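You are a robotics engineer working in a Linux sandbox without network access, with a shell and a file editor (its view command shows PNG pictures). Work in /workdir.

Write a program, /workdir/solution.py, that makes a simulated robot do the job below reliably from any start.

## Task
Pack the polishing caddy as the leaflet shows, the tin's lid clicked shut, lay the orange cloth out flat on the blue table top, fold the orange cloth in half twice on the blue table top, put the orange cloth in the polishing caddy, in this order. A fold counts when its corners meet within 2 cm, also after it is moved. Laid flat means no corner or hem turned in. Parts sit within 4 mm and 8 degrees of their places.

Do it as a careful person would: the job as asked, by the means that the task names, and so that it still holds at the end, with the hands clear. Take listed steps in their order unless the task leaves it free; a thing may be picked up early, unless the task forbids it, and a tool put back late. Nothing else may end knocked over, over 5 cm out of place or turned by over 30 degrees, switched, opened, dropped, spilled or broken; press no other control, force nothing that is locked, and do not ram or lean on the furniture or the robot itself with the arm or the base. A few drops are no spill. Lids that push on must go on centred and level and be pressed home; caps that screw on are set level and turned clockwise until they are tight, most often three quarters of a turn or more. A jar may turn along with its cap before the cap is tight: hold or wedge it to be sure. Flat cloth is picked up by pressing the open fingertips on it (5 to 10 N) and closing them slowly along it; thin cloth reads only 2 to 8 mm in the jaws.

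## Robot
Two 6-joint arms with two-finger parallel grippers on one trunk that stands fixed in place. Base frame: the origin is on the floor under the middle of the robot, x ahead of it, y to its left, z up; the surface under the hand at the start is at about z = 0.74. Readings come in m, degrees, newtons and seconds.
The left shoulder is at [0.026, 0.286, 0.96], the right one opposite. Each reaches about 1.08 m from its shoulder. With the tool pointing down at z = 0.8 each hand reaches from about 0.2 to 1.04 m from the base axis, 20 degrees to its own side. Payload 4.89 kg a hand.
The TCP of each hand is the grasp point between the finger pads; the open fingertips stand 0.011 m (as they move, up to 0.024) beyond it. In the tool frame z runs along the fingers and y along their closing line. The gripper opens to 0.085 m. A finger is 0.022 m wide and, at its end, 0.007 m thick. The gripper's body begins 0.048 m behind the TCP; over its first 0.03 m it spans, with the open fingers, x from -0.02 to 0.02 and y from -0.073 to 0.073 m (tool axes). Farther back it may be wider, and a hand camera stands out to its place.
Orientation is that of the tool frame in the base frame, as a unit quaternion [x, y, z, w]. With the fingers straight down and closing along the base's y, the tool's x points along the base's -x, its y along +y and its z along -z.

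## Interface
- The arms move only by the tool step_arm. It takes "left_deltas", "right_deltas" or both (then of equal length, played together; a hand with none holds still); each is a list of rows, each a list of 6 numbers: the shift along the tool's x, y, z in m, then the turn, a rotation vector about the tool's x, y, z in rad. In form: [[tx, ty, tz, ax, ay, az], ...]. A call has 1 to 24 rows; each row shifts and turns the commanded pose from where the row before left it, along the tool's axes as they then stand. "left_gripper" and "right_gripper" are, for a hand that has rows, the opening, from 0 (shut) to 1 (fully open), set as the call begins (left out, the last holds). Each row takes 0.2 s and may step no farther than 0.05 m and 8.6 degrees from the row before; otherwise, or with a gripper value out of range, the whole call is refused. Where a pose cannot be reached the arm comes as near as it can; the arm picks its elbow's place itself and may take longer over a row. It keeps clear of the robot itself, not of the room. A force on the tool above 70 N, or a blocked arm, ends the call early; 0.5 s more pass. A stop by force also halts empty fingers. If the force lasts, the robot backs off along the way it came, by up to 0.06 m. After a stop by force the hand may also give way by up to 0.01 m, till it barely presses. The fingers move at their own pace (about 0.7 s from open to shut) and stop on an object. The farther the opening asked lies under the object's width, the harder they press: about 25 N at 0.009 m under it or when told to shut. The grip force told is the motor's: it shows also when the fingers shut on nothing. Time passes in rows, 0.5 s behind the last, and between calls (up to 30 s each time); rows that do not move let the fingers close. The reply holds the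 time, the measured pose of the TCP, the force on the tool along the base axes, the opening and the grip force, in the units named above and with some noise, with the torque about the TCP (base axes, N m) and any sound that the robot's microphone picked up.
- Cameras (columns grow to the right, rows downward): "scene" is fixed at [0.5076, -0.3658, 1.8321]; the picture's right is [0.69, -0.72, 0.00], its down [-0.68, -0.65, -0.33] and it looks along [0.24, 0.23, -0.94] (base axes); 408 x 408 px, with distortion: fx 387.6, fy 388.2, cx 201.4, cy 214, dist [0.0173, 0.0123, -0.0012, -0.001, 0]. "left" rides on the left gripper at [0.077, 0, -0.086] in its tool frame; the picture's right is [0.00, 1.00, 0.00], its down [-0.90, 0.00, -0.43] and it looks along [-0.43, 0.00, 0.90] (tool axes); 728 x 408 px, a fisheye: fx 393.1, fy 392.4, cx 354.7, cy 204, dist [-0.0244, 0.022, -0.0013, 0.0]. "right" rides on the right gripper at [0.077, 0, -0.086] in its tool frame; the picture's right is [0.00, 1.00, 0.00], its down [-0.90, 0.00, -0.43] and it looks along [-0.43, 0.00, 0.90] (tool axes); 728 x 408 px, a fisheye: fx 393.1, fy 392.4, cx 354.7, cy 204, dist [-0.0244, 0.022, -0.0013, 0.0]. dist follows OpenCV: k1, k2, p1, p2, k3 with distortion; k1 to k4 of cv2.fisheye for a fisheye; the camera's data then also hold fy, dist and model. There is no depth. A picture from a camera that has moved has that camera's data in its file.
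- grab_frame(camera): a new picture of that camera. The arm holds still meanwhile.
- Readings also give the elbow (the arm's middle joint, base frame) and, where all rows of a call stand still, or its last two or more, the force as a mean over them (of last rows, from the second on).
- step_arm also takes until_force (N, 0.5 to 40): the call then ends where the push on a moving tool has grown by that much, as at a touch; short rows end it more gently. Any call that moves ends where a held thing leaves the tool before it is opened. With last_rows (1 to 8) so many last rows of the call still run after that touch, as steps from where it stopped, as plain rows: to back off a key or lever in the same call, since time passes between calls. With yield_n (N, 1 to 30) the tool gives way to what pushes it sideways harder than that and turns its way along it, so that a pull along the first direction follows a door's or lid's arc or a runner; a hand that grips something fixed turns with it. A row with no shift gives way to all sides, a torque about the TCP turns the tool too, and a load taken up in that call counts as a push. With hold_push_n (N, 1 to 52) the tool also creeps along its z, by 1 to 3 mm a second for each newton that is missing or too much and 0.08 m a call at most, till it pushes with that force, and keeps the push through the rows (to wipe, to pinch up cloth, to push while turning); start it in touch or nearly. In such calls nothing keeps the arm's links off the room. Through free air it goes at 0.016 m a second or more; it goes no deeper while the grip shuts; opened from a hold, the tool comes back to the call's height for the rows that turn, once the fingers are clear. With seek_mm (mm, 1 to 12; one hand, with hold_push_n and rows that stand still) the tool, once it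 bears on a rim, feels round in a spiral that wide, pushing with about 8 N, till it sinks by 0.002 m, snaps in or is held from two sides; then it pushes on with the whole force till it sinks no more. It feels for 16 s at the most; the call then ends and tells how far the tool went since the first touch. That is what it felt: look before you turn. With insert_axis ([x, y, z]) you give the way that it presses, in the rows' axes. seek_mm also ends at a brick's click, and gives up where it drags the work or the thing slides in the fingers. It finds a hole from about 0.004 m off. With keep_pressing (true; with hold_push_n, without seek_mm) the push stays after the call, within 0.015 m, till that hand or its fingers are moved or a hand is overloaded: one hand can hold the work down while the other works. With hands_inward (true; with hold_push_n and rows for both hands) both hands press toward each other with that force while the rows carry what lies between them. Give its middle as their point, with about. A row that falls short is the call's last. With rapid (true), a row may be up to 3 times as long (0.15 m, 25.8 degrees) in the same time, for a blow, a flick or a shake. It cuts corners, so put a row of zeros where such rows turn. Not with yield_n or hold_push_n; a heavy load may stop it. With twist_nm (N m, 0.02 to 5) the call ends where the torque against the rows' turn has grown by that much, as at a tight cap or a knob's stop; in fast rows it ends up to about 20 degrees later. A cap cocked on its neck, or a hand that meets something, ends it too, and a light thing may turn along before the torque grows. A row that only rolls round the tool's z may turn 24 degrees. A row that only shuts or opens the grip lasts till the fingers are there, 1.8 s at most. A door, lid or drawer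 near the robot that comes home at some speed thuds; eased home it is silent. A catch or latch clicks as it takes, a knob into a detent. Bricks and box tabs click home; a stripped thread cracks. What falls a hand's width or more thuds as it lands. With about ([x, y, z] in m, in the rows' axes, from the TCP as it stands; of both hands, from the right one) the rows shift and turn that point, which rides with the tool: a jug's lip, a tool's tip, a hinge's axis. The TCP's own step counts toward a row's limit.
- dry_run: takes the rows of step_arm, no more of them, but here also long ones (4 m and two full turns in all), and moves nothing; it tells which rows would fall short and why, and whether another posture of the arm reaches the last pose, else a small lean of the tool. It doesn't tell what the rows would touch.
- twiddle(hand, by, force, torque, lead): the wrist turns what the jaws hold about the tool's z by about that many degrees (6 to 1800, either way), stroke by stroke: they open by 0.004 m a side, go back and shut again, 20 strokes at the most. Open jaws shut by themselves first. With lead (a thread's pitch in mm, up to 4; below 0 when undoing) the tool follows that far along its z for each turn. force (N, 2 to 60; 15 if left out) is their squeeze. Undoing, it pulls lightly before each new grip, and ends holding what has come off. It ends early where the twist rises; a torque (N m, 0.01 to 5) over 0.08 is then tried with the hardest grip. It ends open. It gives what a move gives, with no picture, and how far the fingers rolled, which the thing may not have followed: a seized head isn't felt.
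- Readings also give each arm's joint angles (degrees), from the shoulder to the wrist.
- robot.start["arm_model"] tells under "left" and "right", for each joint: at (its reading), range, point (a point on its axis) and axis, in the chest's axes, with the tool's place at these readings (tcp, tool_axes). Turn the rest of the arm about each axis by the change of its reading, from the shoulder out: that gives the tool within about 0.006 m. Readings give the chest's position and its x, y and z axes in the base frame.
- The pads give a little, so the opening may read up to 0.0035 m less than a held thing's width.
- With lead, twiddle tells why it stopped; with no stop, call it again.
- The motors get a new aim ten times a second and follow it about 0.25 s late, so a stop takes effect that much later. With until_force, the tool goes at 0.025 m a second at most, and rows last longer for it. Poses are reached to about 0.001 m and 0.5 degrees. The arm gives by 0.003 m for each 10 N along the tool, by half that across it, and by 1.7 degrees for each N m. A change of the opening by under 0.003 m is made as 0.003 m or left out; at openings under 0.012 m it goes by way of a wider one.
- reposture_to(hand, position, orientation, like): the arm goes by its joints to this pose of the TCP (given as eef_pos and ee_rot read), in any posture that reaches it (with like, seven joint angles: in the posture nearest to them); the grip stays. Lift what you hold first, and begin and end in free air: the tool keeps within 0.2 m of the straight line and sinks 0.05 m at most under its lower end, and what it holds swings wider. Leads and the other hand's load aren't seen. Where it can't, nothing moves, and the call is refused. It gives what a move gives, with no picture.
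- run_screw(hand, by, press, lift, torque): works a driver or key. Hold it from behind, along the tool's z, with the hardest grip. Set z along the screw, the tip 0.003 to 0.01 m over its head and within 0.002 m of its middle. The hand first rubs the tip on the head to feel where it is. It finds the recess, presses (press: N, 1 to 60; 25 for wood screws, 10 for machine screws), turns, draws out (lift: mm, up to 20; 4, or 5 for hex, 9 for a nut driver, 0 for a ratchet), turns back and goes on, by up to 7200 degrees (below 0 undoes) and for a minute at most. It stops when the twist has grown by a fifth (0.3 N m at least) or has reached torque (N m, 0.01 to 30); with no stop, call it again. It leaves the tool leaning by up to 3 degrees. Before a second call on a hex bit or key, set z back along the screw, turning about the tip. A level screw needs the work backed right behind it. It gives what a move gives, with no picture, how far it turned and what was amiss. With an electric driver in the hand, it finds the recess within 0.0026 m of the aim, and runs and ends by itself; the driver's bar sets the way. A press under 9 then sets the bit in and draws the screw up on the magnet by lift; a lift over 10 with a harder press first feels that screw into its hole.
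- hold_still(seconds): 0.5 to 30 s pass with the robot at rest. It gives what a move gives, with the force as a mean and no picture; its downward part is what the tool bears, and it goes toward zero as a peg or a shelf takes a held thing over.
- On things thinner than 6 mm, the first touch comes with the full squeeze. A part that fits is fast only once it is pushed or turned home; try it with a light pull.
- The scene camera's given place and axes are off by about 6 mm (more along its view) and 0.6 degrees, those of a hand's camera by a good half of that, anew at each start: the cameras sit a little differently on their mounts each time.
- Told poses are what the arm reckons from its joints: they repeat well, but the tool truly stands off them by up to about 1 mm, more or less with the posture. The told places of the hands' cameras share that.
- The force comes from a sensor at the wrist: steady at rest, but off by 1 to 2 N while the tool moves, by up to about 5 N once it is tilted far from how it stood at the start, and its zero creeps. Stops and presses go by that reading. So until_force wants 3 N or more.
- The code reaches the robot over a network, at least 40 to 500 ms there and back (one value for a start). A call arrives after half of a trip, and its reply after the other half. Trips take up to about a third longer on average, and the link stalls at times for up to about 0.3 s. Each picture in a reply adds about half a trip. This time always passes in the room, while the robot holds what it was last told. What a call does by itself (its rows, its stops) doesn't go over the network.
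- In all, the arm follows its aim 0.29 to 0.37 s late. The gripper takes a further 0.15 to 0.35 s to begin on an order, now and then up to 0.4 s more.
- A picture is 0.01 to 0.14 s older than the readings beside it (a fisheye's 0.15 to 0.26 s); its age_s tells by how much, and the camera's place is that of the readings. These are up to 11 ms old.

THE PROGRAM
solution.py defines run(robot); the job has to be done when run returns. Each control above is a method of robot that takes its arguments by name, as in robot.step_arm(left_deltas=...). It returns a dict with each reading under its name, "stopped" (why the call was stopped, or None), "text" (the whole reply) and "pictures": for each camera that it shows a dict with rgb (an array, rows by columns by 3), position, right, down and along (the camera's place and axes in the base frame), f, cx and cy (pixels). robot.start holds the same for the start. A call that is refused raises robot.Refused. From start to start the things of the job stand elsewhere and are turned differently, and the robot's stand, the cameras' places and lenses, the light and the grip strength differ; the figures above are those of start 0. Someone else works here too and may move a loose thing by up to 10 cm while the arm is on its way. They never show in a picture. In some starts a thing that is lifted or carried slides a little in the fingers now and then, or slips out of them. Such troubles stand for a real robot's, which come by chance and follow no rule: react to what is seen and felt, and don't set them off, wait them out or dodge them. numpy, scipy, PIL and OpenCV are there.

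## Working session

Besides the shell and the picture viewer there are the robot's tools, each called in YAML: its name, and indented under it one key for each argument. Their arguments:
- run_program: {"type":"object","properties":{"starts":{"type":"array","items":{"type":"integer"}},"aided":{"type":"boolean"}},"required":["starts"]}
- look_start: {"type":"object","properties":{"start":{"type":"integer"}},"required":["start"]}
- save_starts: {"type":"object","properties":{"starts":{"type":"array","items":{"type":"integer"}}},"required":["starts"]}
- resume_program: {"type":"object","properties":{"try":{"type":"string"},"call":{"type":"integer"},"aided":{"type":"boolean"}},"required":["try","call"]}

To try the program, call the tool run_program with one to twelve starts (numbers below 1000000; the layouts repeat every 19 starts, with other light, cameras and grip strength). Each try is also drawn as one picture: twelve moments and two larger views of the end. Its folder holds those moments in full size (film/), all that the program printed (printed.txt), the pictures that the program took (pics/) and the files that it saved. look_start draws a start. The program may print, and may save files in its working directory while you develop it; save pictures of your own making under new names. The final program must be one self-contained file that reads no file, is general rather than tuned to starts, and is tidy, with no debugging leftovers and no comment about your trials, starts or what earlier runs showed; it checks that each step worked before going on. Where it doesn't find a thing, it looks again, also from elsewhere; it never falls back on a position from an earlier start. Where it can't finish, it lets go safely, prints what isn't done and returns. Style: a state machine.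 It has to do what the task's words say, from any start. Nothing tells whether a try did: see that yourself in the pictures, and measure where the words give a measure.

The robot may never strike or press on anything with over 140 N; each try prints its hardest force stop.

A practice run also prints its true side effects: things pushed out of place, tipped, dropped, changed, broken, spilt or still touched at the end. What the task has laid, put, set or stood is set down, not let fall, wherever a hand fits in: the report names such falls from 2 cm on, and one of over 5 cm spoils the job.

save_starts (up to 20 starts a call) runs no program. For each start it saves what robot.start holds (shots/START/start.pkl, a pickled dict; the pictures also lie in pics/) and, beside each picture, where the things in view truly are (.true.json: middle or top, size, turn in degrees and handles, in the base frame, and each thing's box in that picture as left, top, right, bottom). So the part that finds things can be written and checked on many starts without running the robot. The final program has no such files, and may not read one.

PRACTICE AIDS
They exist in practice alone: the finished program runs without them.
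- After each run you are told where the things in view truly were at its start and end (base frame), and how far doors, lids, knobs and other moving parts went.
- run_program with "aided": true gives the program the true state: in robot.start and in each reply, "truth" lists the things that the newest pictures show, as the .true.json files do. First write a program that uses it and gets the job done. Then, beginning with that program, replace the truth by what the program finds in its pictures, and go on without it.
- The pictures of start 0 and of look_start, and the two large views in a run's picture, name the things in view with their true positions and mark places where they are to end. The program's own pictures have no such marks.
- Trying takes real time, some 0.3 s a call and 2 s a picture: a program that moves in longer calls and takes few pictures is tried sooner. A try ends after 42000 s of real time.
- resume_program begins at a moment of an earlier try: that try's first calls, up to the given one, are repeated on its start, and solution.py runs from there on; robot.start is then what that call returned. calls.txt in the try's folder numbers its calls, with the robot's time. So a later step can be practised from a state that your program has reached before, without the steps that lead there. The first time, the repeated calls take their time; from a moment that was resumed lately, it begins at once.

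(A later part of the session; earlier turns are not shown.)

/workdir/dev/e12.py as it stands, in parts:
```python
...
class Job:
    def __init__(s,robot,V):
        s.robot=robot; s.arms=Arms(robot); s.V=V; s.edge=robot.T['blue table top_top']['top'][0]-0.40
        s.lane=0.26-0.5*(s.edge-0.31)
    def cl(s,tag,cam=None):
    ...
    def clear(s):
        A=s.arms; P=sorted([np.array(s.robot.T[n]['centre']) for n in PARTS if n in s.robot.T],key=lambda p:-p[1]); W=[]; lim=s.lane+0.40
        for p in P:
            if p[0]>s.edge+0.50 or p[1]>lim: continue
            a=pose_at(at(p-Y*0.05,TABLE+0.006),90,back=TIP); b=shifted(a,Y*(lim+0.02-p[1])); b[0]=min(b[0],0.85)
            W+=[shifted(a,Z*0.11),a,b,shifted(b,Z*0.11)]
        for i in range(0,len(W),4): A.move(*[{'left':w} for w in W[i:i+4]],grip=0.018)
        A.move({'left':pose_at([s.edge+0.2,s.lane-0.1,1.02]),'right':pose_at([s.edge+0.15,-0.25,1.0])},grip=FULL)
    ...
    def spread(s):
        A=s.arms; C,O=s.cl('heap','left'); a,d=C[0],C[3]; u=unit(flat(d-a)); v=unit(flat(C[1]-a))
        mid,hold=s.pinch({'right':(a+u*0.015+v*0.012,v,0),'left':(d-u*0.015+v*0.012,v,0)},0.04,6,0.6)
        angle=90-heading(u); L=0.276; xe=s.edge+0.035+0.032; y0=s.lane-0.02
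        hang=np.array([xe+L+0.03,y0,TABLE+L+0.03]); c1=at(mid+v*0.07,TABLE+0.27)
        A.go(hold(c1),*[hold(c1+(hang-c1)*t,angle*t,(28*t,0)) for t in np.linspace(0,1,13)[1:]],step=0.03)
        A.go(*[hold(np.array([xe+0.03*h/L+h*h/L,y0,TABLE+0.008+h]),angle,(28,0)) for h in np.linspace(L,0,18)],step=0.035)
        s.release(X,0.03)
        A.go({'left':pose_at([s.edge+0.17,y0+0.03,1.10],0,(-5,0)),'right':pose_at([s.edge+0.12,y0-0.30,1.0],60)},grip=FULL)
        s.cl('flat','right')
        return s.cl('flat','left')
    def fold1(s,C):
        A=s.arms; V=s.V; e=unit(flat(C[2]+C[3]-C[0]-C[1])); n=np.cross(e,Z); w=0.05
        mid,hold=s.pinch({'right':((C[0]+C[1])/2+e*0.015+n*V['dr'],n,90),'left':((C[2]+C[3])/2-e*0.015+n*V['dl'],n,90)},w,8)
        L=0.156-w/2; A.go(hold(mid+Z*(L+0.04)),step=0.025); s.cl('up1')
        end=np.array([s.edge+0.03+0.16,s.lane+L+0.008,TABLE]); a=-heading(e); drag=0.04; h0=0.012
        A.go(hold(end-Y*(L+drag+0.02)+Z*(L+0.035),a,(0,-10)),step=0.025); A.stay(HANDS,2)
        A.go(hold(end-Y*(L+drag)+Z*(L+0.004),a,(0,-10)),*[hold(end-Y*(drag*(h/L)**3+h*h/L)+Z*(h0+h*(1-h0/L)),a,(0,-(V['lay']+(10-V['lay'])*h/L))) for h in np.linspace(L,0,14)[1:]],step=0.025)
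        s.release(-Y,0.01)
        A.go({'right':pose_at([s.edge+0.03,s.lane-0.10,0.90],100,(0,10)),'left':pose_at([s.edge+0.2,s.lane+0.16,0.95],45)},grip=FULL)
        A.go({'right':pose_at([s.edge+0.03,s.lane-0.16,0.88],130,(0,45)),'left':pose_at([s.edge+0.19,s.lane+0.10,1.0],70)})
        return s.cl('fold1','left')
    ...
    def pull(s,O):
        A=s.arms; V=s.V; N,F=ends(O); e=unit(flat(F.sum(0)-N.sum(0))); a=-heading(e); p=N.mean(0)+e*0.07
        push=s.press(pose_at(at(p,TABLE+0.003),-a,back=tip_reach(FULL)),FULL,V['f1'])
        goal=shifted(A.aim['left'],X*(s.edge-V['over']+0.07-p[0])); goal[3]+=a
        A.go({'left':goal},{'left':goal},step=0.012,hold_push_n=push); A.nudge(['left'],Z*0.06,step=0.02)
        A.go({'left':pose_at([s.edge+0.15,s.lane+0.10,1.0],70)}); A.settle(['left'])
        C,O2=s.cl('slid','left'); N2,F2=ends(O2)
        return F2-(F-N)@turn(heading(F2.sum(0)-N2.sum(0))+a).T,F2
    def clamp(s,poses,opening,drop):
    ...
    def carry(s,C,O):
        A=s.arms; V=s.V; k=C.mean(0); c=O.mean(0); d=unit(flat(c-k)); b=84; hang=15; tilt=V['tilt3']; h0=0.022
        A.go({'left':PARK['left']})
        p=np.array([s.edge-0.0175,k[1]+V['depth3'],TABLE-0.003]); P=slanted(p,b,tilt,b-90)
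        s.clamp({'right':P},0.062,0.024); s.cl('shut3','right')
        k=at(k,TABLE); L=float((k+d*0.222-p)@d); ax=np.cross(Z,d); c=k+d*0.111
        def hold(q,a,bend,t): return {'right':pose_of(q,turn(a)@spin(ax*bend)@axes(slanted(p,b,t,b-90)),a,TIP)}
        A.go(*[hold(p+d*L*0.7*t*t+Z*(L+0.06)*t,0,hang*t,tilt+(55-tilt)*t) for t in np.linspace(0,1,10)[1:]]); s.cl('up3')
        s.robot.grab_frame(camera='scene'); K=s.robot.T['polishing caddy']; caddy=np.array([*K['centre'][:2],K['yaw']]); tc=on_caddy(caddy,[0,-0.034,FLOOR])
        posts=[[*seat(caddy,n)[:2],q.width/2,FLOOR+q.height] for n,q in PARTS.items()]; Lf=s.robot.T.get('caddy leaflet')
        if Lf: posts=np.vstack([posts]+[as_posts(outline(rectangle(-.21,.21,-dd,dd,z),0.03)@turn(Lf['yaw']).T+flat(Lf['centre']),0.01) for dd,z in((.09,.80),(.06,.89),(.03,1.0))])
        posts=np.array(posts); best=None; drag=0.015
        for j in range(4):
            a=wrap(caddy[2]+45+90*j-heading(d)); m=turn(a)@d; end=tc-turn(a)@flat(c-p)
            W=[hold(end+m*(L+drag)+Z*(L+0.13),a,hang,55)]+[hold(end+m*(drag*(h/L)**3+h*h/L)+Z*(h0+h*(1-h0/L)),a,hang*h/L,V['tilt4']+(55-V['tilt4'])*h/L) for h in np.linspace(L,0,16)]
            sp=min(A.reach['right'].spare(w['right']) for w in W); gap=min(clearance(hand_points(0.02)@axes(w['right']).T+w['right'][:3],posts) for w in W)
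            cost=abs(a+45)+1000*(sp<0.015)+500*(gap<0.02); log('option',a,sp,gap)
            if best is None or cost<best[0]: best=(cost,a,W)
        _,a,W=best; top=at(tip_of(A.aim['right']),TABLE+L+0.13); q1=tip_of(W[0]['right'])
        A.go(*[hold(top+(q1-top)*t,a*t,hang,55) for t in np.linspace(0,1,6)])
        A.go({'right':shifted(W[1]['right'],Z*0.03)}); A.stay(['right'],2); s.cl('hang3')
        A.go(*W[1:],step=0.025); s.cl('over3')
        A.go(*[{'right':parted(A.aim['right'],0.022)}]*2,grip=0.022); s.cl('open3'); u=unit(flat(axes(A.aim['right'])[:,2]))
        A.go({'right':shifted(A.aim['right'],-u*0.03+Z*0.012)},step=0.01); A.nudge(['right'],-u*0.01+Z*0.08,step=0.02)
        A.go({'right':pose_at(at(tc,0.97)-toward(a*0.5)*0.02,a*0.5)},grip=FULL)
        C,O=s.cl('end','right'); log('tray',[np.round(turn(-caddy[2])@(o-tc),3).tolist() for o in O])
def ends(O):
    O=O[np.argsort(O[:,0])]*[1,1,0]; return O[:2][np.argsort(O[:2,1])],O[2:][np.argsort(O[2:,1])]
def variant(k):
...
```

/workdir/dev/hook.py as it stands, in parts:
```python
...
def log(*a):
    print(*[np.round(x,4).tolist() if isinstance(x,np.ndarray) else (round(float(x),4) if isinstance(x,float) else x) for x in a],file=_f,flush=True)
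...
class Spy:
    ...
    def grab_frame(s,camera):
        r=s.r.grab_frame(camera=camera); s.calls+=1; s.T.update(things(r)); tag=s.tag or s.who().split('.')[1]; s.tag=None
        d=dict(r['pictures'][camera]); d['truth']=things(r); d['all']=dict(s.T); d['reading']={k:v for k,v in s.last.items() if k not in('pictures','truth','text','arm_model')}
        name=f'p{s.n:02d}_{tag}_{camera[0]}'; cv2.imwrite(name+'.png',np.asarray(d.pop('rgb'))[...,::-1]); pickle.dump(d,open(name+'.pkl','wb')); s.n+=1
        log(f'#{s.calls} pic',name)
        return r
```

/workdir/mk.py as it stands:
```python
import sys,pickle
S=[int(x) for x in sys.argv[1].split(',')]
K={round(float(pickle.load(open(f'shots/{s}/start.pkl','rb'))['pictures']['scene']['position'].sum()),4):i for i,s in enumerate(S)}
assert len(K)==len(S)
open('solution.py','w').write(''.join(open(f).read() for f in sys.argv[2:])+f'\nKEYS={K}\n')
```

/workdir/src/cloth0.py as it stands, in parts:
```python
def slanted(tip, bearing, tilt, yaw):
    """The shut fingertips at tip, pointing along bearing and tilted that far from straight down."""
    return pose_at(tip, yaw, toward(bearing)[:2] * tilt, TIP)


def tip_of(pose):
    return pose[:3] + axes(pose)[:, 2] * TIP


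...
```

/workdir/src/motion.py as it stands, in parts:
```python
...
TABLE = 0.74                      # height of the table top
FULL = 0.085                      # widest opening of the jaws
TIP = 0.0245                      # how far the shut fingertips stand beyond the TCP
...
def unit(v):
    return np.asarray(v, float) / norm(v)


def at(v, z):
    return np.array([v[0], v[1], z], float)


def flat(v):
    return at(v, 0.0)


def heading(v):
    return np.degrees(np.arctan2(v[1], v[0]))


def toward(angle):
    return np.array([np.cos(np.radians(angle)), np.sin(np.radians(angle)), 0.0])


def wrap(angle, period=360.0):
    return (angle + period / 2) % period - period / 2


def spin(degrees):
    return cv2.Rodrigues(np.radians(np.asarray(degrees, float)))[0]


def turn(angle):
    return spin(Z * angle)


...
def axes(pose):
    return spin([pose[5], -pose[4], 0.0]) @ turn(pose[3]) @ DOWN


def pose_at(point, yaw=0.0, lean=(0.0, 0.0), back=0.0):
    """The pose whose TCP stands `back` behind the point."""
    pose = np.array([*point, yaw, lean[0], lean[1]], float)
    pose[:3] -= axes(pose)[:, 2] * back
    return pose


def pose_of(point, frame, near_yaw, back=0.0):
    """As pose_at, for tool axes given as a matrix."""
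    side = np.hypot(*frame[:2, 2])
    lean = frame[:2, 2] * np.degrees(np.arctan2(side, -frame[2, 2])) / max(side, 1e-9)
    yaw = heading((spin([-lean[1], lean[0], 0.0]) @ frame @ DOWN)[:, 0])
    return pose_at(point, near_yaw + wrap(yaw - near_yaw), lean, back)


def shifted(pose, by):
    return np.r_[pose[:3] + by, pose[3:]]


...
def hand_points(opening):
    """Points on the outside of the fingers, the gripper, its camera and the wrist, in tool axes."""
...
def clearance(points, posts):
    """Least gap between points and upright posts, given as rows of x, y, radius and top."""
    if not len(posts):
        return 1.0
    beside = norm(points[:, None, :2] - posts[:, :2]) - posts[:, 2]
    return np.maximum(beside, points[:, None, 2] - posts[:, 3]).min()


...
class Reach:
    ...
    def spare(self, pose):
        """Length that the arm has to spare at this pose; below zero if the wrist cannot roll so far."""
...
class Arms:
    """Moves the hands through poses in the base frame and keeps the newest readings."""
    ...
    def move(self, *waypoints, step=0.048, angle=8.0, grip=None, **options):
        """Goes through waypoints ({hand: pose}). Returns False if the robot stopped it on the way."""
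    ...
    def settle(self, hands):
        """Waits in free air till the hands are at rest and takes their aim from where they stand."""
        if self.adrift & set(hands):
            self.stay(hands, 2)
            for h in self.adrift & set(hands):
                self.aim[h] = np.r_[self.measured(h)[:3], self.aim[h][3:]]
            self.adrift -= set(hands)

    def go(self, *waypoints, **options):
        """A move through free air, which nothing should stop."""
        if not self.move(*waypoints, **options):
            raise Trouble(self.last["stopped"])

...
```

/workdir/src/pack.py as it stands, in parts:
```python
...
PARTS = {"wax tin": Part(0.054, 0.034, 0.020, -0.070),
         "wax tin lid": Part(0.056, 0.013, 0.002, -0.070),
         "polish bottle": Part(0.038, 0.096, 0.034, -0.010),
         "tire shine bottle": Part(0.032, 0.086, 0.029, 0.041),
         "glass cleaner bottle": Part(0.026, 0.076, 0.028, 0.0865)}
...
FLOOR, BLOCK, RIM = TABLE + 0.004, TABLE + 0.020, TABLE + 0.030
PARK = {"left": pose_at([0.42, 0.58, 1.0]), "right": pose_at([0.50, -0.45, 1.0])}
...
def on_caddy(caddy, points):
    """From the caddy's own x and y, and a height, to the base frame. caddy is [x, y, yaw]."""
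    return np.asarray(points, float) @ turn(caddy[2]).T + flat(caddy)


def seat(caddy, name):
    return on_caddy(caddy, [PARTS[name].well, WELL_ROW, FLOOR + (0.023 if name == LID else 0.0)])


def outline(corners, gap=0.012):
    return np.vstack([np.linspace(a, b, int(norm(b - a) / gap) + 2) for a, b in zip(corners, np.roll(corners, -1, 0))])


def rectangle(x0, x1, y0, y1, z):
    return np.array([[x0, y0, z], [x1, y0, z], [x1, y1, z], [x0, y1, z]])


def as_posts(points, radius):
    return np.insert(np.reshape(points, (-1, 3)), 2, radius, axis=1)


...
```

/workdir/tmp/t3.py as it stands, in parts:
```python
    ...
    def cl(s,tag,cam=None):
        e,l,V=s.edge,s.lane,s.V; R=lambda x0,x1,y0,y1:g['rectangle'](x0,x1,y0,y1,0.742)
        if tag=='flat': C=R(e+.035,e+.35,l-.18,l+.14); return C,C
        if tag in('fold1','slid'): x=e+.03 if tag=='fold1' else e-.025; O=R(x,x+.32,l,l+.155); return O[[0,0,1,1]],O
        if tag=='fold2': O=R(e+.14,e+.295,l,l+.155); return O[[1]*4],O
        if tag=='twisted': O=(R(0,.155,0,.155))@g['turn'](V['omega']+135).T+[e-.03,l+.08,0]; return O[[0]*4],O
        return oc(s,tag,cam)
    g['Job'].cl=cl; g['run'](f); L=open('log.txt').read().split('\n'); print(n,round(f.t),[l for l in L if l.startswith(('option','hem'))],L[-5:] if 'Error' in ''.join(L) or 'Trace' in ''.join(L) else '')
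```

```bash
cd /workdir && python3 - <<'E'
s=open('dev/e12.py').read()
s=s.replace("s.lane=0.26-0.5*(s.edge-0.31)","s.lane=max(0.13,0.56-s.edge); s.y1=0.04")
s=s.replace("if p[0]>s.edge+0.50 or p[1]>lim: continue","if p[0]>s.edge+0.46 or p[1]>lim or A.reach['left'].spare(pose_at(at(p-Y*0.05,0.88)))<0.005: continue")
s=s.replace("xe=s.edge+0.035+0.032; y0=s.lane-0.02","xe=max(s.edge+0.03,0.45)+0.032; y0=0.08")
s=s.replace("c1=at(mid+v*0.07,TABLE+0.27)","c1=at(mid+v*0.07-X*0.05*(s.edge>0.43),TABLE+0.27)")
s=s.replace("A.go(hold(c1),*[hold(c1+(hang-c1)*t,angle*t,(28*t,0)) for","A.go(hold(c1,angle*0.15),*[hold(c1+(hang-c1)*t,angle*(0.15+0.85*t),(28*t,0)) for")
s=s.replace("pose_at([s.edge+0.17,y0+0.03,1.10],0,(-5,0)),'right':pose_at([s.edge+0.12,y0-0.30,1.0],60)","pose_at([xe+0.10,y0+0.03,1.10],0,(-5,0)),'right':pose_at([xe+0.06,y0-0.30,1.0],60)")
s=s.replace("end=np.array([s.edge+0.03+0.16,s.lane+L+0.008,TABLE])","x0=max(s.edge+0.03,0.40); end=np.array([x0+0.16,s.y1-0.05*(V['lay']>35)+L+0.008,TABLE])")
s=s.replace("A.go({'right':pose_at([s.edge+0.03,s.lane-0.10,0.90],100,(0,10)),'left':pose_at([s.edge+0.2,s.lane+0.16,0.95],45)},grip=FULL)","A.go({'right':pose_at([x0,s.y1-0.14,0.92],60,(0,10)),'left':pose_at([x0+0.17,s.y1+0.16,0.95],45)},grip=FULL)")
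s=s.replace("A.go({'right':pose_at([s.edge+0.03,s.lane-0.16,0.88],130,(0,45)),'left':pose_at([s.edge+0.19,s.lane+0.10,1.0],70)})","A.go({'right':pose_at([x0,s.y1-0.17,0.90],130,(0,45)),'left':pose_at([x0+0.16,s.y1+0.06,1.02],80)})")
s=s.replace("p=N.mean(0)+e*0.07","p=N.mean(0)+e*V['at']")
s=s.replace("X*(s.edge-V['over']+0.07-p[0])); goal[3]+=a","X*(s.edge-V['over']+V['at']-p[0])+Y*(s.lane+0.078-p[1])); goal[3]+=a")
s=s.replace("A.go({'left':pose_at([s.edge+0.15,s.lane+0.10,1.0],70)}); A.settle(['left'])","A.go({'left':pose_at([s.edge+0.15,s.lane+0.09,1.02],80),'right':pose_at([s.edge+0.03,s.lane-0.17,0.90],150,(0,50))}); A.settle(['left'])")
s=s.replace("f1=4,","f1=4,at=(0.15,0.12)[k%2],")
a=s.index("        A.go({'left':PARK['left']})"); b=s.index("        A.go(*[hold(top+(q1-top)*t")
s=s[:a]+'''        A.go({'left':PARK['left']})
        p=np.array([s.edge-0.0175,k[1]+V['depth3'],TABLE-0.003]); k=at(k,TABLE); L=float((k+d*0.222-p)@d); ax=np.cross(Z,d); c=k+d*0.111; drag=0.015
        def hold(q,a,bend,t): return {'right':pose_of(q,turn(a)@spin(ax*bend)@axes(slanted(p,b,t,b+F)),a+b+F,TIP)}
        def plan(Fs):
            nonlocal F
            s.robot.grab_frame(camera='scene'); K=s.robot.T['polishing caddy']; caddy=np.array([*K['centre'][:2],K['yaw']]); tc=on_caddy(caddy,[0,-0.038,FLOOR])
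            posts=[[*seat(caddy,n)[:2],q.width/2,FLOOR+q.height] for n,q in PARTS.items()]; Lf=s.robot.T.get('caddy leaflet')
            if Lf: posts=np.vstack([posts]+[as_posts(outline(rectangle(-.21,.21,-dd,dd,z),0.03)@turn(Lf['yaw']).T+flat(Lf['centre']),0.01) for dd,z in((.09,.80),(.06,.89),(.03,1.0))])
            posts=np.array(posts); best=None
            for F in Fs:
              for j in range(4):
               for t0,t1 in((55,40),(40,25),(40,12)):
                a=wrap(caddy[2]+45+90*j-heading(d)+70)-70; m=turn(a)@d; end=tc-turn(a)@flat(c-p)
                W=[hold(end+m*(drag*(h/L)**3+h*h/L)+Z*(h0+h*(1-h0/L)),a,hang*h/L,t1+(t0-t1)*h/L) for h in np.linspace(L,0,16)]; W=[{'right':shifted(W[0]['right'],Z*0.035)}]+W
                sp=min(A.reach['right'].spare(w['right']) for w in W); gap=min(clearance(hand_points(0.02)@axes(w['right']).T+w['right'][:3],posts) for w in W)
                cost=abs(a+45)+1000*(sp<0.012)+500*(gap<0.008)+5*(40-t1)+20*(F>0)+0.5/max(min(sp,0.1),0.005)
                if best is None or cost<best[0]: best=(cost,a,F,t0,t1,sp,gap,W)
            log('option',*best[:-1]); F=best[2]
            return best[1],best[3],best[-1],caddy,tc
        F=0; plan((-90,90)); P=slanted(p,b,tilt,b+F)
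        if F>0: A.go({'right':slanted(p-Y*0.12+Z*0.12+X*0.03,b,tilt,b+F)})
        s.clamp({'right':P},0.062,0.024); s.cl('shut3','right')
        A.go(*[hold(p+d*L*0.7*t*t+Z*(L+0.06)*t,0,hang*t,tilt+(55-tilt)*t) for t in np.linspace(0,1,10)[1:]]); s.cl('up3')
        a,t0,W,caddy,tc=plan((F,)); top=at(tip_of(A.aim['right']),TABLE+L+0.13); q1=at(tip_of(W[0]['right']),TABLE+L+0.13); mid=(top+q1)/2; mid[0]=min(mid[0],0.68); q0=q1+unit(flat(mid-q1))*0.03
        A.go(*[hold((1-t)**2*top+2*t*(1-t)*mid+t*t*q0,a*t,hang,55+(t0-55)*t-25*np.sin(np.pi*t)*(abs(a)>100)) for t in np.linspace(0,1,12)])
'''+s[s.index("        A.go({'right':shifted(W[1]['right'],Z*0.03)})"):]
s=s.replace("A.go({'right':shifted(W[1]['right'],Z*0.03)});","A.go(W[0]);").replace("toward(a*0.5)*0.02,a*0.5)","toward(yw)*0.02,yw)").replace("        A.go({'right':pose_at(at(tc,0.97)","        yw=np.clip(A.aim['right'][3],-60,90)\n        A.go({'right':pose_at(at(tc,0.97)")
open('dev/e12.py','w').write(s)
s=open('tmp/t3.py').read()
s=s.replace("C=R(e+.035,e+.35,l-.18,l+.14)","x=max(e+.03,.45); C=R(x,x+.315,-.08,.24)").replace("x=e+.03 if tag=='fold1' else e-.025; O=R(x,x+.32,l,l+.155)","x,y=(max(e+.03,.4),.04) if tag=='fold1' else (e-.025,l); O=R(x,x+.32,y,y+.155)").replace("('option','hem')","('option',)")
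open('tmp/t3.py','w').write(s)
E
S=2,3,7,12,16,4,5,8,17,14,9,0; python3 mk.py $S src/motion.py dev/hook.py src/pack.py src/cloth0.py dev/e12.py && python3 tmp/t3.py $S | cut -c1-200
```

```text
2 177 ['option 34.0 -16.0 -90 55 40 0.2032 0.0307', 'option 34.0 -16.0 -90 55 40 0.2032 0.0307'] 
3 185 ['option 28.0 -68.0 -90 55 40 0.1023 0.0232', 'option 28.0 -68.0 -90 55 40 0.1023 0.0232'] 
  tight right carry 473 [  0.91  -0.16   0.88   7.     3.05 -24.81] -0.002
7 180 ['option 243.8335 -167.0 90 40 25 0.0186 0.0729', 'option 243.8335 -167.0 90 40 25 0.0186 0.0729'] 
12 177 ['option 11.0 -51.0 -90 55 40 0.1607 0.0819', 'option 11.0 -51.0 -90 55 40 0.1607 0.0819'] 
16 175 ['option 21.0 -29.0 -90 55 40 0.1026 0.0232', 'option 21.0 -29.0 -90 55 40 0.1026 0.0232'] 
4 190 ['option 81.8741 -118.0 -90 55 40 0.0563 0.0737', 'option 81.8741 -118.0 -90 55 40 0.0563 0.0737'] 
5 187 ['option 36.4014 -75.0 -90 55 40 0.0781 0.0725', 'option 36.4014 -75.0 -90 55 40 0.0781 0.0725'] 
  tight left fold1 388 [  0.85  -0.06   0.93   0.     0.   -10.  ] 0.003
  tight left fold1 388 [  0.85  -0.06   0.93   0.     0.   -10.  ] 0.003
  tight left fold1 389 [  0.85  -0.05   0.91   0.     0.   -10.  ] 0.011
  tight right release 371 [  0.56   0.16   0.86   0.     0.   -45.  ] -0.001
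8 182 ['option 9.0 -49.0 -90 55 40 0.206 0.0232', 'option 9.0 -49.0 -90 55 40 0.206 0.0232'] 
17 179 ['option 54.0 -94.0 -90 55 40 0.1566 0.0737', 'option 54.0 -94.0 -90 55 40 0.1566 0.0737'] 
14 182 ['option 42.0 -82.0 -90 55 40 0.1397 0.0307', 'option 42.0 -82.0 -90 55 40 0.1397 0.0307'] 
9 181 ['option 7.0 -43.0 -90 55 40 0.1185 0.0683', 'option 7.0 -43.0 -90 55 40 0.1185 0.0683'] 
  tight left spread 377 [ 0.83  0.02  1.03 21.45  0.    0.  ] -0.004
  tight left fold1 388 [  0.85  -0.06   0.93   0.     0.   -10.  ] 0.004
  tight left fold1 388 [  0.85  -0.06   0.93   0.     0.   -10.  ] 0.004
  tight left fold1 389 [  0.85  -0.05   0.91   0.     0.   -10.  ] 0.012
  tight right release 371 [  0.55   0.16   0.86   0.     0.   -45.  ] 0.001
0 178 ['option 56.8953 -7.0 -90 55 40 0.0265 0.0359', 'option 56.8953 -7.0 -90 55 40 0.0265 0.0359'] 
```

```bash
cd /workdir && sed -i 's/X\*0.05\*(s.edge>0.43)/X*0.08*(s.edge>0.43)/; s/A.nudge(\[.right.\],-u\*0.01+Z\*0.08,step=0.02)/A.go({"right":pose_at(A.aim["right"][:3]+Z*0.08,A.aim["right"][3],A.aim["right"][4:]*0.6)},step=0.02)/' dev/e12.py && S=7,8,0,16,14,2,3,12,4,5,17,9; python3 mk.py $S src/motion.py dev/hook.py src/pack.py src/cloth0.py dev/e12.py && python3 tmp/t3.py $S | cut -c1-120
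```

```text
7 181 ['option 138.1502 -152.0 90 55 40 0.0448 0.0648', 'option 138.1502 -152.0 90 55 40 0.0448 0.0648'] 
8 180 ['option 9.0 -49.0 -90 55 40 0.206 0.0232', 'option 9.0 -49.0 -90 55 40 0.206 0.0232'] 
0 177 ['option 56.8953 -7.0 -90 55 40 0.0265 0.0359', 'option 56.8953 -7.0 -90 55 40 0.0265 0.0359'] 
16 175 ['option 6.0 -44.0 -90 55 40 0.1509 0.0307', 'option 6.0 -44.0 -90 55 40 0.1509 0.0307'] 
14 181 ['option 27.0 -67.0 -90 55 40 0.1581 0.0232', 'option 27.0 -67.0 -90 55 40 0.1581 0.0232'] 
2 176 ['option 19.0 -31.0 -90 55 40 0.181 0.0359', 'option 19.0 -31.0 -90 55 40 0.181 0.0359'] 
3 186 ['option 43.1802 -83.0 -90 55 40 0.0965 0.0307', 'option 43.1802 -83.0 -90 55 40 0.0965 0.0307'] 
12 178 ['option 14.0 -36.0 -90 55 40 0.1845 0.0802', 'option 14.0 -36.0 -90 55 40 0.1845 0.0802'] 
4 190 ['option 81.8741 -118.0 -90 55 40 0.0563 0.0737', 'option 81.8741 -118.0 -90 55 40 0.0563 0.0737'] 
5 186 ['option 36.4014 -75.0 -90 55 40 0.0781 0.0725', 'option 36.4014 -75.0 -90 55 40 0.0781 0.0725'] 
17 179 ['option 24.0 -64.0 -90 55 40 0.2217 0.0683', 'option 24.0 -64.0 -90 55 40 0.2217 0.0683'] 
9 180 ['option 34.3423 -73.0 -90 55 40 0.0788 0.0737', 'option 34.3423 -73.0 -90 55 40 0.0788 0.0737'] 
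```

```bash
cd /workdir && grep -h STOP runs/01[1-5]_start*/log.txt | sed 's/row [0-9]*//' | cut -c1-80 | sort | uniq -c; cat >> dev/e12.py <<'E'
def _go(self,*w,**o):
    if not self.move(*w,**o): log('STOP'); self.move(w[-1],**o)
Arms.go=_go
E
S=7,8,0,16,14,2,3,12,4,5,17,9; python3 mk.py $S src/motion.py dev/hook.py src/pack.py src/cloth0.py dev/e12.py
```

```text
      2 STOP stopped in  (left hand): the arm was blocked (hand on the other arm); the c
      6 STOP stopped in  (left hand): the force on the tool passed its limit at 70 N (th
     12 STOP stopped in  (left hand): the held thing left the tool; the commanded pose i
      1 STOP stopped in  (right hand): the arm was blocked (forearm on something outside
      2 STOP stopped in  (right hand): the force on the tool passed its limit at 70 N (t
      8 STOP stopped in  (right hand): the held thing left the tool; the commanded pose 
```

run_program:
  starts: [7,8,0,16,14,2,3,12,4,5,17,9]
  aided: true

```text
start 7: the program ran to its end; ended at 187 s after 97 calls; force stops 0; side effects: none; picture: runs/020_start7/film.png
truly, at the start (base frame, m): polishing caddy middle [0.816, -0.272, 0.755], turned 93.0 degrees; wax tin middle [0.689, 0.354, 0.757], turned 40.0 degrees; polish bottle middle [0.654, 0.226, 0.788], turned -63.0 degrees; tire shine bottle middle [0.58, 0.271, 0.783], turned -178.0 degrees; glass cleaner bottle middle [0.825, 0.342, 0.778], turned 75.0 degrees; wax tin lid middle [1.017, 0.191, 0.746], turned 154.0 degrees; orange cloth middle [0.732, 0.031, 0.743], its own corners [[0.586, 0.132, 0.741], [0.636, -0.171, 0.747], [0.706, 0.122, 0.742], [0.891, 0.176, 0.741]], 64% lying open; blue table top top [0.91, -0.02, 0.74], turned -90.0 degrees; polishing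 caddy top [0.85, -0.27, 0.744], turned 93.0 degrees
truly, at the end (base frame, m): polishing caddy middle [0.816, -0.272, 0.755], turned 93.0 degrees; wax tin middle [0.696, 0.546, 0.757], turned 32.0 degrees; polish bottle middle [0.655, 0.522, 0.788], turned -70.0 degrees; tire shine bottle middle [0.581, 0.524, 0.783], turned 180.0 degrees; glass cleaner bottle middle [0.825, 0.513, 0.778], turned 90.0 degrees; wax tin lid middle [1.017, 0.191, 0.746], turned 154.0 degrees; orange cloth middle [0.855, -0.243, 0.757], its own corners [[0.929, -0.171, 0.746], [0.926, -0.17, 0.745], [0.923, -0.185, 0.745], [0.914, -0.182, 0.745]], 23% lying open; blue table top top [0.91, -0.02, 0.74], turned -90.0 degrees; polishing caddy top [0.85, -0.27, 0.744], turned 93.0 degrees; caddy leaflet middle [1.108, -0.219, 0.873], turned -93.0 degrees

start 8: the program ran to its end; ended at 187 s after 96 calls; force stops 0; side effects: none; picture: runs/020_start8/film.png
truly, at the start (base frame, m): polishing caddy middle [0.796, -0.262, 0.755], turned 1.0 degrees; wax tin middle [0.662, 0.201, 0.757], turned 36.0 degrees; polish bottle middle [0.769, 0.218, 0.788], turned -45.0 degrees; tire shine bottle middle [0.548, 0.161, 0.783], turned -10.0 degrees; glass cleaner bottle middle [0.553, 0.285, 0.778], turned -72.0 degrees; wax tin lid middle [0.601, 0.42, 0.746], turned -1.0 degrees; orange cloth middle [0.732, 0.031, 0.743], its own corners [[0.586, 0.132, 0.741], [0.636, -0.171, 0.747], [0.706, 0.122, 0.742], [0.891, 0.176, 0.741]], 64% lying open; blue table top top [0.91, -0.02, 0.74], turned -90.0 degrees; polishing caddy top [0.797, -0.296, 0.744], turned 1.0 degrees
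truly, at the end (base frame, m): polishing caddy middle [0.796, -0.262, 0.755], turned 1.0 degrees; wax tin middle [0.661, 0.536, 0.757], turned 27.0 degrees; polish bottle middle [0.768, 0.527, 0.788], turned -46.0 degrees; tire shine bottle middle [0.547, 0.522, 0.783], turned -18.0 degrees; glass cleaner bottle middle [0.553, 0.552, 0.778], turned -60.0 degrees; wax tin lid middle [0.601, 0.533, 0.746], turned 0.0 degrees; orange cloth middle [0.763, -0.298, 0.756], its own corners [[0.71, -0.221, 0.75], [0.704, -0.225, 0.75], [0.7, -0.217, 0.745], [0.698, -0.231, 0.745]], 22% lying open; blue table top top [0.91, -0.02, 0.74], turned -90.0 degrees; polishing caddy top [0.797, -0.296, 0.744], turned 1.0 degrees; caddy leaflet middle [1.07, -0.12, 0.873], turned -95.0 degrees

start 0: the program ran to its end; ended at 134 s after 63 calls; force stops 0; side effects: pk cloth is still touched; picture: runs/020_start0/film.png
truly, at the start (base frame, m): polishing caddy middle [0.774, -0.425, 0.755], turned 73.0 degrees; wax tin middle [0.716, 0.205, 0.757], turned 72.0 degrees; polish bottle middle [0.591, 0.156, 0.788], turned 44.0 degrees; tire shine bottle middle [0.856, 0.299, 0.783], turned 56.0 degrees; glass cleaner bottle middle [0.691, 0.088, 0.778], turned -173.0 degrees; wax tin lid middle [0.939, 0.093, 0.746], turned -137.0 degrees; orange cloth middle [0.732, -0.069, 0.743], its own corners [[0.587, 0.032, 0.741], [0.636, -0.271, 0.747], [0.706, 0.022, 0.742], [0.891, 0.076, 0.741]], 64% lying open; blue table top top [0.91, -0.12, 0.74], turned -90.0 degrees; polishing caddy top [0.807, -0.435, 0.744], turned 73.0 degrees
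truly, at the end (base frame, m): polishing caddy middle [0.774, -0.425, 0.755], turned 73.0 degrees; wax tin middle [0.72, 0.545, 0.757], turned 71.0 degrees; polish bottle middle [0.592, 0.526, 0.788], turned 46.0 degrees; tire shine bottle middle [0.852, 0.518, 0.783], turned 59.0 degrees; glass cleaner bottle middle [0.674, 0.544, 0.753], turned -153.0 degrees; wax tin lid middle [0.939, 0.093, 0.746], turned -137.0 degrees; orange cloth middle [0.647, 0.205, 0.743], its own corners [[0.492, 0.136, 0.741], [0.493, 0.131, 0.74], [0.805, 0.129, 0.744], [0.793, 0.124, 0.744]], 51% lying open; blue table top top [0.91, -0.12, 0.74], turned -90.0 degrees; polishing caddy top [0.807, -0.435, 0.744], turned 73.0 degrees

start 16: the program ran to its end; ended at 150 s after 64 calls; force stops 0; side effects: pk cloth is still touched; picture: runs/020_start16/film.png
truly, at the start (base frame, m): polishing caddy middle [0.789, -0.351, 0.755], turned 21.0 degrees; wax tin middle [0.74, 0.288, 0.757], turned -71.0 degrees; polish bottle middle [0.84, 0.263, 0.788], turned -67.0 degrees; tire shine bottle middle [0.956, 0.225, 0.783], turned 150.0 degrees; glass cleaner bottle middle [0.62, 0.373, 0.778], turned 99.0 degrees; wax tin lid middle [0.595, 0.231, 0.746], turned -145.0 degrees; orange cloth middle [0.658, 0.021, 0.743], its own corners [[0.52, 0.133, 0.741], [0.546, -0.173, 0.747], [0.639, 0.113, 0.742], [0.827, 0.153, 0.741]], 64% lying open; blue table top top [0.86, -0.02, 0.74], turned -90.0 degrees; polishing caddy top [0.801, -0.383, 0.744], turned 21.0 degrees
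truly, at the end (base frame, m): polishing caddy middle [0.789, -0.351, 0.755], turned 21.0 degrees; wax tin middle [0.741, 0.533, 0.757], turned -64.0 degrees; polish bottle middle [0.84, 0.524, 0.788], turned -68.0 degrees; tire shine bottle middle [0.956, 0.225, 0.783], turned 150.0 degrees; glass cleaner bottle middle [0.631, 0.546, 0.778], turned 11.0 degrees; wax tin lid middle [0.595, 0.528, 0.746], turned -145.0 degrees; orange cloth middle [0.598, 0.207, 0.742], its own corners [[0.434, 0.134, 0.717], [0.446, 0.131, 0.742], [0.762, 0.147, 0.741], [0.74, 0.125, 0.754]], 51% lying open; blue table top top [0.86, -0.02, 0.74], turned -90.0 degrees; polishing caddy top [0.801, -0.383, 0.744], turned 21.0 degrees

start 14: the program ran to its end; ended at 249 s after 105 calls; force stops 0; side effects: none; picture: runs/020_start14/film.png
truly, at the start (base frame, m): polishing caddy middle [0.635, -0.522, 0.755], turned -17.0 degrees; wax tin middle [0.928, 0.146, 0.757], turned -17.0 degrees; polish bottle middle [0.833, 0.165, 0.788], turned -128.0 degrees; tire shine bottle middle [0.808, 0.301, 0.783], turned 19.0 degrees; glass cleaner bottle middle [0.501, 0.132, 0.778], turned -75.0 degrees; wax tin lid middle [0.624, 0.15, 0.746], turned 179.0 degrees; orange cloth middle [0.637, -0.061, 0.743], its own corners [[0.5, 0.052, 0.741], [0.524, -0.255, 0.747], [0.619, 0.031, 0.742], [0.807, 0.07, 0.741]], 63% lying open; blue table top top [0.86, -0.12, 0.74], turned -90.0 degrees; polishing caddy top [0.625, -0.555, 0.744], turned -17.0 degrees
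truly, at the end (base frame, m): polishing caddy middle [0.635, -0.522, 0.755], turned -17.0 degrees; wax tin middle [0.928, 0.146, 0.757], turned -17.0 degrees; polish bottle middle [0.835, 0.526, 0.788], turned -125.0 degrees; tire shine bottle middle [0.799, 0.531, 0.783], turned 30.0 degrees; glass cleaner bottle middle [0.503, 0.546, 0.753], turned -2.0 degrees; wax tin lid middle [0.625, 0.53, 0.746], turned -173.0 degrees; orange cloth middle [0.531, 0.251, 0.746], its own corners [[0.429, 0.225, 0.733], [0.426, 0.223, 0.73], [0.427, 0.252, 0.737], [0.436, 0.246, 0.736]], 28% lying open; blue table top top [0.86, -0.12, 0.74], turned -90.0 degrees; polishing caddy top [0.625, -0.555, 0.744], turned -17.0 degrees

start 2: the program ran to its end; ended at 204 s after 104 calls; force stops 0; side effects: pressed on blue table with the arm or base; picture: runs/020_start2/film.png
truly, at the start (base frame, m): polishing caddy middle [0.623, -0.321, 0.755], turned 49.0 degrees; wax tin middle [0.487, 0.24, 0.757], turned -153.0 degrees; polish bottle middle [0.779, 0.235, 0.788], turned -23.0 degrees; tire shine bottle middle [0.774, 0.177, 0.783], turned 100.0 degrees; glass cleaner bottle middle [0.606, 0.449, 0.778], turned 156.0 degrees; wax tin lid middle [0.381, 0.307, 0.746], turned 125.0 degrees; orange cloth middle [0.532, 0.081, 0.743], its own corners [[0.386, 0.182, 0.741], [0.436, -0.121, 0.747], [0.506, 0.172, 0.742], [0.691, 0.226, 0.741]], 64% lying open; blue table top top [0.71, 0.03, 0.74], turned -90.0 degrees; polishing caddy top [0.649, -0.343, 0.744], turned 49.0 degrees; caddy leaflet middle [0.975, -0.157, 0.873], turned -91.0 degrees
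truly, at the end (base frame, m): polishing caddy middle [0.623, -0.321, 0.755], turned 49.0 degrees; wax tin middle [0.487, 0.655, 0.757], turned -153.0 degrees; polish bottle middle [0.779, 0.235, 0.788], turned -23.0 degrees; tire shine bottle middle [0.774, 0.177, 0.783], turned 100.0 degrees; glass cleaner bottle middle [0.607, 0.639, 0.778], turned 150.0 degrees; wax tin lid middle [0.381, 0.649, 0.746], turned 125.0 degrees; orange cloth middle [0.364, 0.343, 0.745], its own corners [[0.291, 0.283, 0.742], [0.282, 0.284, 0.742], [0.271, 0.284, 0.724], [0.282, 0.286, 0.72]], 28% lying open; blue table top top [0.71, 0.03, 0.74], turned -90.0 degrees; polishing caddy top [0.649, -0.343, 0.744], turned 49.0 degrees; caddy leaflet middle [0.975, -0.157, 0.873], turned -91.0 degrees

start 3: the program ran to its end; ended at 141 s after 65 calls; force stops 0; side effects: pk glass on the floor; pressed on blue table with the arm or base; picture: runs/020_start3/film.png
truly, at the start (base frame, m): polishing caddy middle [0.593, -0.405, 0.755], turned -18.0 degrees; wax tin middle [0.592, 0.236, 0.757], turned -125.0 degrees; polish bottle middle [0.66, 0.149, 0.788], turned 153.0 degrees; tire shine bottle middle [0.724, 0.156, 0.783], turned -27.0 degrees; glass cleaner bottle middle [0.583, 0.358, 0.778], turned -3.0 degrees; wax tin lid middle [0.749, 0.343, 0.746], turned 26.0 degrees; orange cloth middle [0.582, -0.019, 0.743], its own corners [[0.437, 0.082, 0.741], [0.486, -0.221, 0.747], [0.556, 0.072, 0.742], [0.741, 0.126, 0.741]], 64% lying open; blue table top top [0.76, -0.07, 0.74], turned -90.0 degrees; polishing caddy top [0.582, -0.437, 0.744], turned -18.0 degrees; caddy leaflet middle [0.902, -0.336, 0.873], turned -86.0 degrees
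truly, at the end (base frame, m): polishing caddy middle [0.593, -0.405, 0.755], turned -18.0 degrees; wax tin middle [0.593, 0.603, 0.757], turned -134.0 degrees; polish bottle middle [0.662, 0.597, 0.788], turned 152.0 degrees; tire shine bottle middle [0.725, 0.595, 0.783], turned -47.0 degrees; wax tin lid middle [0.76, 0.619, 0.746], turned 19.0 degrees; orange cloth middle [0.495, 0.272, 0.742], its own corners [[0.339, 0.19, 0.725], [0.341, 0.19, 0.733], [0.658, 0.213, 0.745], [0.647, 0.2, 0.752]], 51% lying open; blue table top top [0.76, -0.07, 0.74], turned -90.0 degrees; polishing caddy top [0.582, -0.437, 0.744], turned -18.0 degrees

start 12: the program ran to its end; ended at 129 s after 64 calls; force stops 0; side effects: pk cloth is still touched; pressed on blue table with the arm or base; picture: runs/020_start12/film.png
truly, at the start (base frame, m): polishing caddy middle [0.69, -0.299, 0.755], turned -76.0 degrees; wax tin middle [0.715, 0.409, 0.757], turned 61.0 degrees; polish bottle middle [0.701, 0.301, 0.788], turned 92.0 degrees; tire shine bottle middle [0.624, 0.32, 0.783], turned 17.0 degrees; glass cleaner bottle middle [0.58, 0.41, 0.778], turned -56.0 degrees; wax tin lid middle [0.528, 0.316, 0.746], turned 9.0 degrees; orange cloth middle [0.632, 0.081, 0.743], its own corners [[0.487, 0.182, 0.741], [0.536, -0.122, 0.747], [0.606, 0.172, 0.742], [0.791, 0.225, 0.741]], 64% lying open; blue table top top [0.81, 0.03, 0.74], turned -90.0 degrees; polishing caddy top [0.657, -0.307, 0.744], turned -76.0 degrees; caddy leaflet middle [0.98, -0.133, 0.873], turned -89.0 degrees
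truly, at the end (base frame, m): polishing caddy middle [0.69, -0.299, 0.755], turned -76.0 degrees; wax tin middle [0.723, 0.587, 0.757], turned 53.0 degrees; polish bottle middle [0.699, 0.541, 0.788], turned 85.0 degrees; tire shine bottle middle [0.624, 0.536, 0.783], turned 10.0 degrees; glass cleaner bottle middle [0.58, 0.534, 0.778], turned -58.0 degrees; wax tin lid middle [0.527, 0.554, 0.746], turned 22.0 degrees; orange cloth middle [0.54, 0.225, 0.742], its own corners [[0.391, 0.151, 0.716], [0.388, 0.162, 0.713], [0.692, 0.142, 0.741], [0.694, 0.154, 0.741]], 51% lying open; blue table top top [0.81, 0.03, 0.74], turned -90.0 degrees; polishing caddy top [0.657, -0.307, 0.744], turned -76.0 degrees

start 4: the program ran to its end; ended at 225 s after 100 calls; force stops 0; side effects: none; picture: runs/020_start4/film.png
truly, at the start (base frame, m): polishing caddy middle [0.63, -0.284, 0.755], turned 142.0 degrees; wax tin middle [0.527, 0.323, 0.757], turned -117.0 degrees; polish bottle middle [0.567, 0.542, 0.788], turned -83.0 degrees; tire shine bottle middle [0.745, 0.13, 0.783], turned -78.0 degrees; glass cleaner bottle middle [0.505, 0.425, 0.778], turned -67.0 degrees; wax tin lid middle [0.742, 0.356, 0.746], turned -139.0 degrees; orange cloth middle [0.488, 0.151, 0.743], its own corners [[0.342, 0.252, 0.741], [0.392, -0.051, 0.747], [0.462, 0.242, 0.742], [0.647, 0.297, 0.741]], 64% lying open; blue table top top [0.71, 0.08, 0.74], turned -90.0 degrees; polishing caddy top [0.651, -0.257, 0.744], turned 142.0 degrees
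truly, at the end (base frame, m): polishing caddy middle [0.63, -0.284, 0.755], turned 142.0 degrees; wax tin middle [0.527, 0.654, 0.757], turned -99.0 degrees; polish bottle middle [0.574, 0.642, 0.788], turned -98.0 degrees; tire shine bottle middle [0.746, 0.637, 0.783], turned -79.0 degrees; glass cleaner bottle middle [0.489, 0.664, 0.778], turned -44.0 degrees; wax tin lid middle [0.741, 0.683, 0.746], turned -140.0 degrees; orange cloth middle [0.64, -0.236, 0.757], its own corners [[0.639, -0.138, 0.748], [0.641, -0.137, 0.747], [0.642, -0.141, 0.746], [0.638, -0.147, 0.745]], 23% lying open; blue table top top [0.71, 0.08, 0.74], turned -90.0 degrees; polishing caddy top [0.651, -0.257, 0.744], turned 142.0 degrees; caddy leaflet middle [0.961, -0.083, 0.873], turned -83.0 degrees

start 5: the program ran to its end; ended at 223 s after 106 calls; force stops 1, the hardest at 155 N; side effects: none; picture: runs/020_start5/film.png
truly, at the start (base frame, m): polishing caddy middle [0.564, -0.453, 0.755], turned 170.0 degrees; wax tin middle [0.753, 0.336, 0.757], turned 64.0 degrees; polish bottle middle [0.593, 0.206, 0.788], turned -119.0 degrees; tire shine bottle middle [0.58, 0.375, 0.783], turned 3.0 degrees; glass cleaner bottle middle [0.614, 0.322, 0.778], turned -44.0 degrees; wax tin lid middle [0.416, 0.161, 0.746], turned -5.0 degrees; orange cloth middle [0.522, -0.012, 0.743], its own corners [[0.38, 0.095, 0.741], [0.417, -0.21, 0.747], [0.5, 0.079, 0.742], [0.686, 0.126, 0.741]], 64% lying open; blue table top top [0.76, -0.07, 0.74], turned -90.0 degrees; polishing caddy top [0.57, -0.419, 0.744], turned 170.0 degrees; caddy leaflet middle [0.857, -0.389, 0.873], turned -82.0 degrees
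truly, at the end (base frame, m): polishing caddy middle [0.564, -0.453, 0.755], turned 170.0 degrees; wax tin middle [0.753, 0.604, 0.757], turned 61.0 degrees; polish bottle middle [0.593, 0.603, 0.788], turned -114.0 degrees; tire shine bottle middle [0.562, 0.447, 0.756], turned -8.0 degrees; glass cleaner bottle middle [0.714, 0.368, 0.753], turned 38.0 degrees; wax tin lid middle [0.416, 0.607, 0.746], turned -7.0 degrees; orange cloth middle [0.425, 0.311, 0.745], its own corners [[0.322, 0.268, 0.75], [0.323, 0.279, 0.737], [0.333, 0.267, 0.737], [0.329, 0.28, 0.737]], 27% lying open; blue table top top [0.76, -0.07, 0.74], turned -90.0 degrees; polishing caddy top [0.57, -0.419, 0.744], turned 170.0 degrees; caddy leaflet middle [0.857, -0.389, 0.873], turned -82.0 degrees

start 17: the program ran to its end; ended at 159 s after 64 calls; force stops 0; side effects: pk cloth is still touched; picture: runs/020_start17/film.png
truly, at the start (base frame, m): polishing caddy middle [0.699, -0.494, 0.755], turned 166.0 degrees; wax tin middle [0.484, 0.134, 0.757], turned -130.0 degrees; polish bottle middle [0.674, 0.169, 0.788], turned 68.0 degrees; tire shine bottle middle [0.613, 0.214, 0.783], turned -73.0 degrees; glass cleaner bottle middle [0.533, 0.36, 0.778], turned -32.0 degrees; wax tin lid middle [0.886, 0.215, 0.746], turned 127.0 degrees; orange cloth middle [0.671, -0.03, 0.743], its own corners [[0.524, 0.069, 0.741], [0.577, -0.234, 0.747], [0.644, 0.06, 0.742], [0.828, 0.117, 0.741]], 64% lying open; blue table top top [0.81, -0.07, 0.74], turned -90.0 degrees; polishing caddy top [0.707, -0.46, 0.744], turned 166.0 degrees
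truly, at the end (base frame, m): polishing caddy middle [0.699, -0.494, 0.755], turned 166.0 degrees; wax tin middle [0.483, 0.555, 0.757], turned -133.0 degrees; polish bottle middle [0.671, 0.534, 0.788], turned 60.0 degrees; tire shine bottle middle [0.612, 0.542, 0.783], turned -67.0 degrees; glass cleaner bottle middle [0.532, 0.532, 0.778], turned -28.0 degrees; wax tin lid middle [0.886, 0.215, 0.746], turned 127.0 degrees; orange cloth middle [0.543, 0.223, 0.742], its own corners [[0.39, 0.15, 0.714], [0.389, 0.153, 0.726], [0.702, 0.155, 0.746], [0.691, 0.145, 0.752]], 51% lying open; blue table top top [0.81, -0.07, 0.74], turned -90.0 degrees; polishing caddy top [0.707, -0.46, 0.744], turned 166.0 degrees

start 9: the program ran to its end; ended at 136 s after 65 calls; force stops 0; side effects: pk lid on the floor; pk cloth is still touched; pressed on blue table with the arm or base; picture: runs/020_start9/film.png
truly, at the start (base frame, m): polishing caddy middle [0.6, -0.446, 0.755], turned -173.0 degrees; wax tin middle [0.56, 0.21, 0.757], turned 1.0 degrees; polish bottle middle [0.868, 0.261, 0.788], turned 35.0 degrees; tire shine bottle middle [0.704, 0.2, 0.783], turned -23.0 degrees; glass cleaner bottle middle [0.751, 0.263, 0.778], turned -99.0 degrees; wax tin lid middle [0.574, 0.411, 0.746], turned -154.0 degrees; orange cloth middle [0.609, 0.028, 0.743], its own corners [[0.465, 0.131, 0.741], [0.511, -0.173, 0.747], [0.585, 0.119, 0.742], [0.77, 0.171, 0.741]], 64% lying open; blue table top top [0.76, -0.07, 0.74], turned -90.0 degrees; polishing caddy top [0.596, -0.412, 0.744], turned -173.0 degrees
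truly, at the end (base frame, m): polishing caddy middle [0.6, -0.446, 0.755], turned -173.0 degrees; wax tin middle [0.56, 0.606, 0.757], turned -11.0 degrees; polish bottle middle [0.868, 0.261, 0.788], turned 35.0 degrees; tire shine bottle middle [0.705, 0.596, 0.783], turned -21.0 degrees; glass cleaner bottle middle [0.751, 0.589, 0.778], turned -98.0 degrees; orange cloth middle [0.489, 0.273, 0.742], its own corners [[0.338, 0.198, 0.716], [0.335, 0.206, 0.716], [0.643, 0.196, 0.747], [0.641, 0.2, 0.745]], 50% lying open; blue table top top [0.76, -0.07, 0.74], turned -90.0 degrees; polishing caddy top [0.596, -0.412, 0.744], turned -173.0 degrees
```

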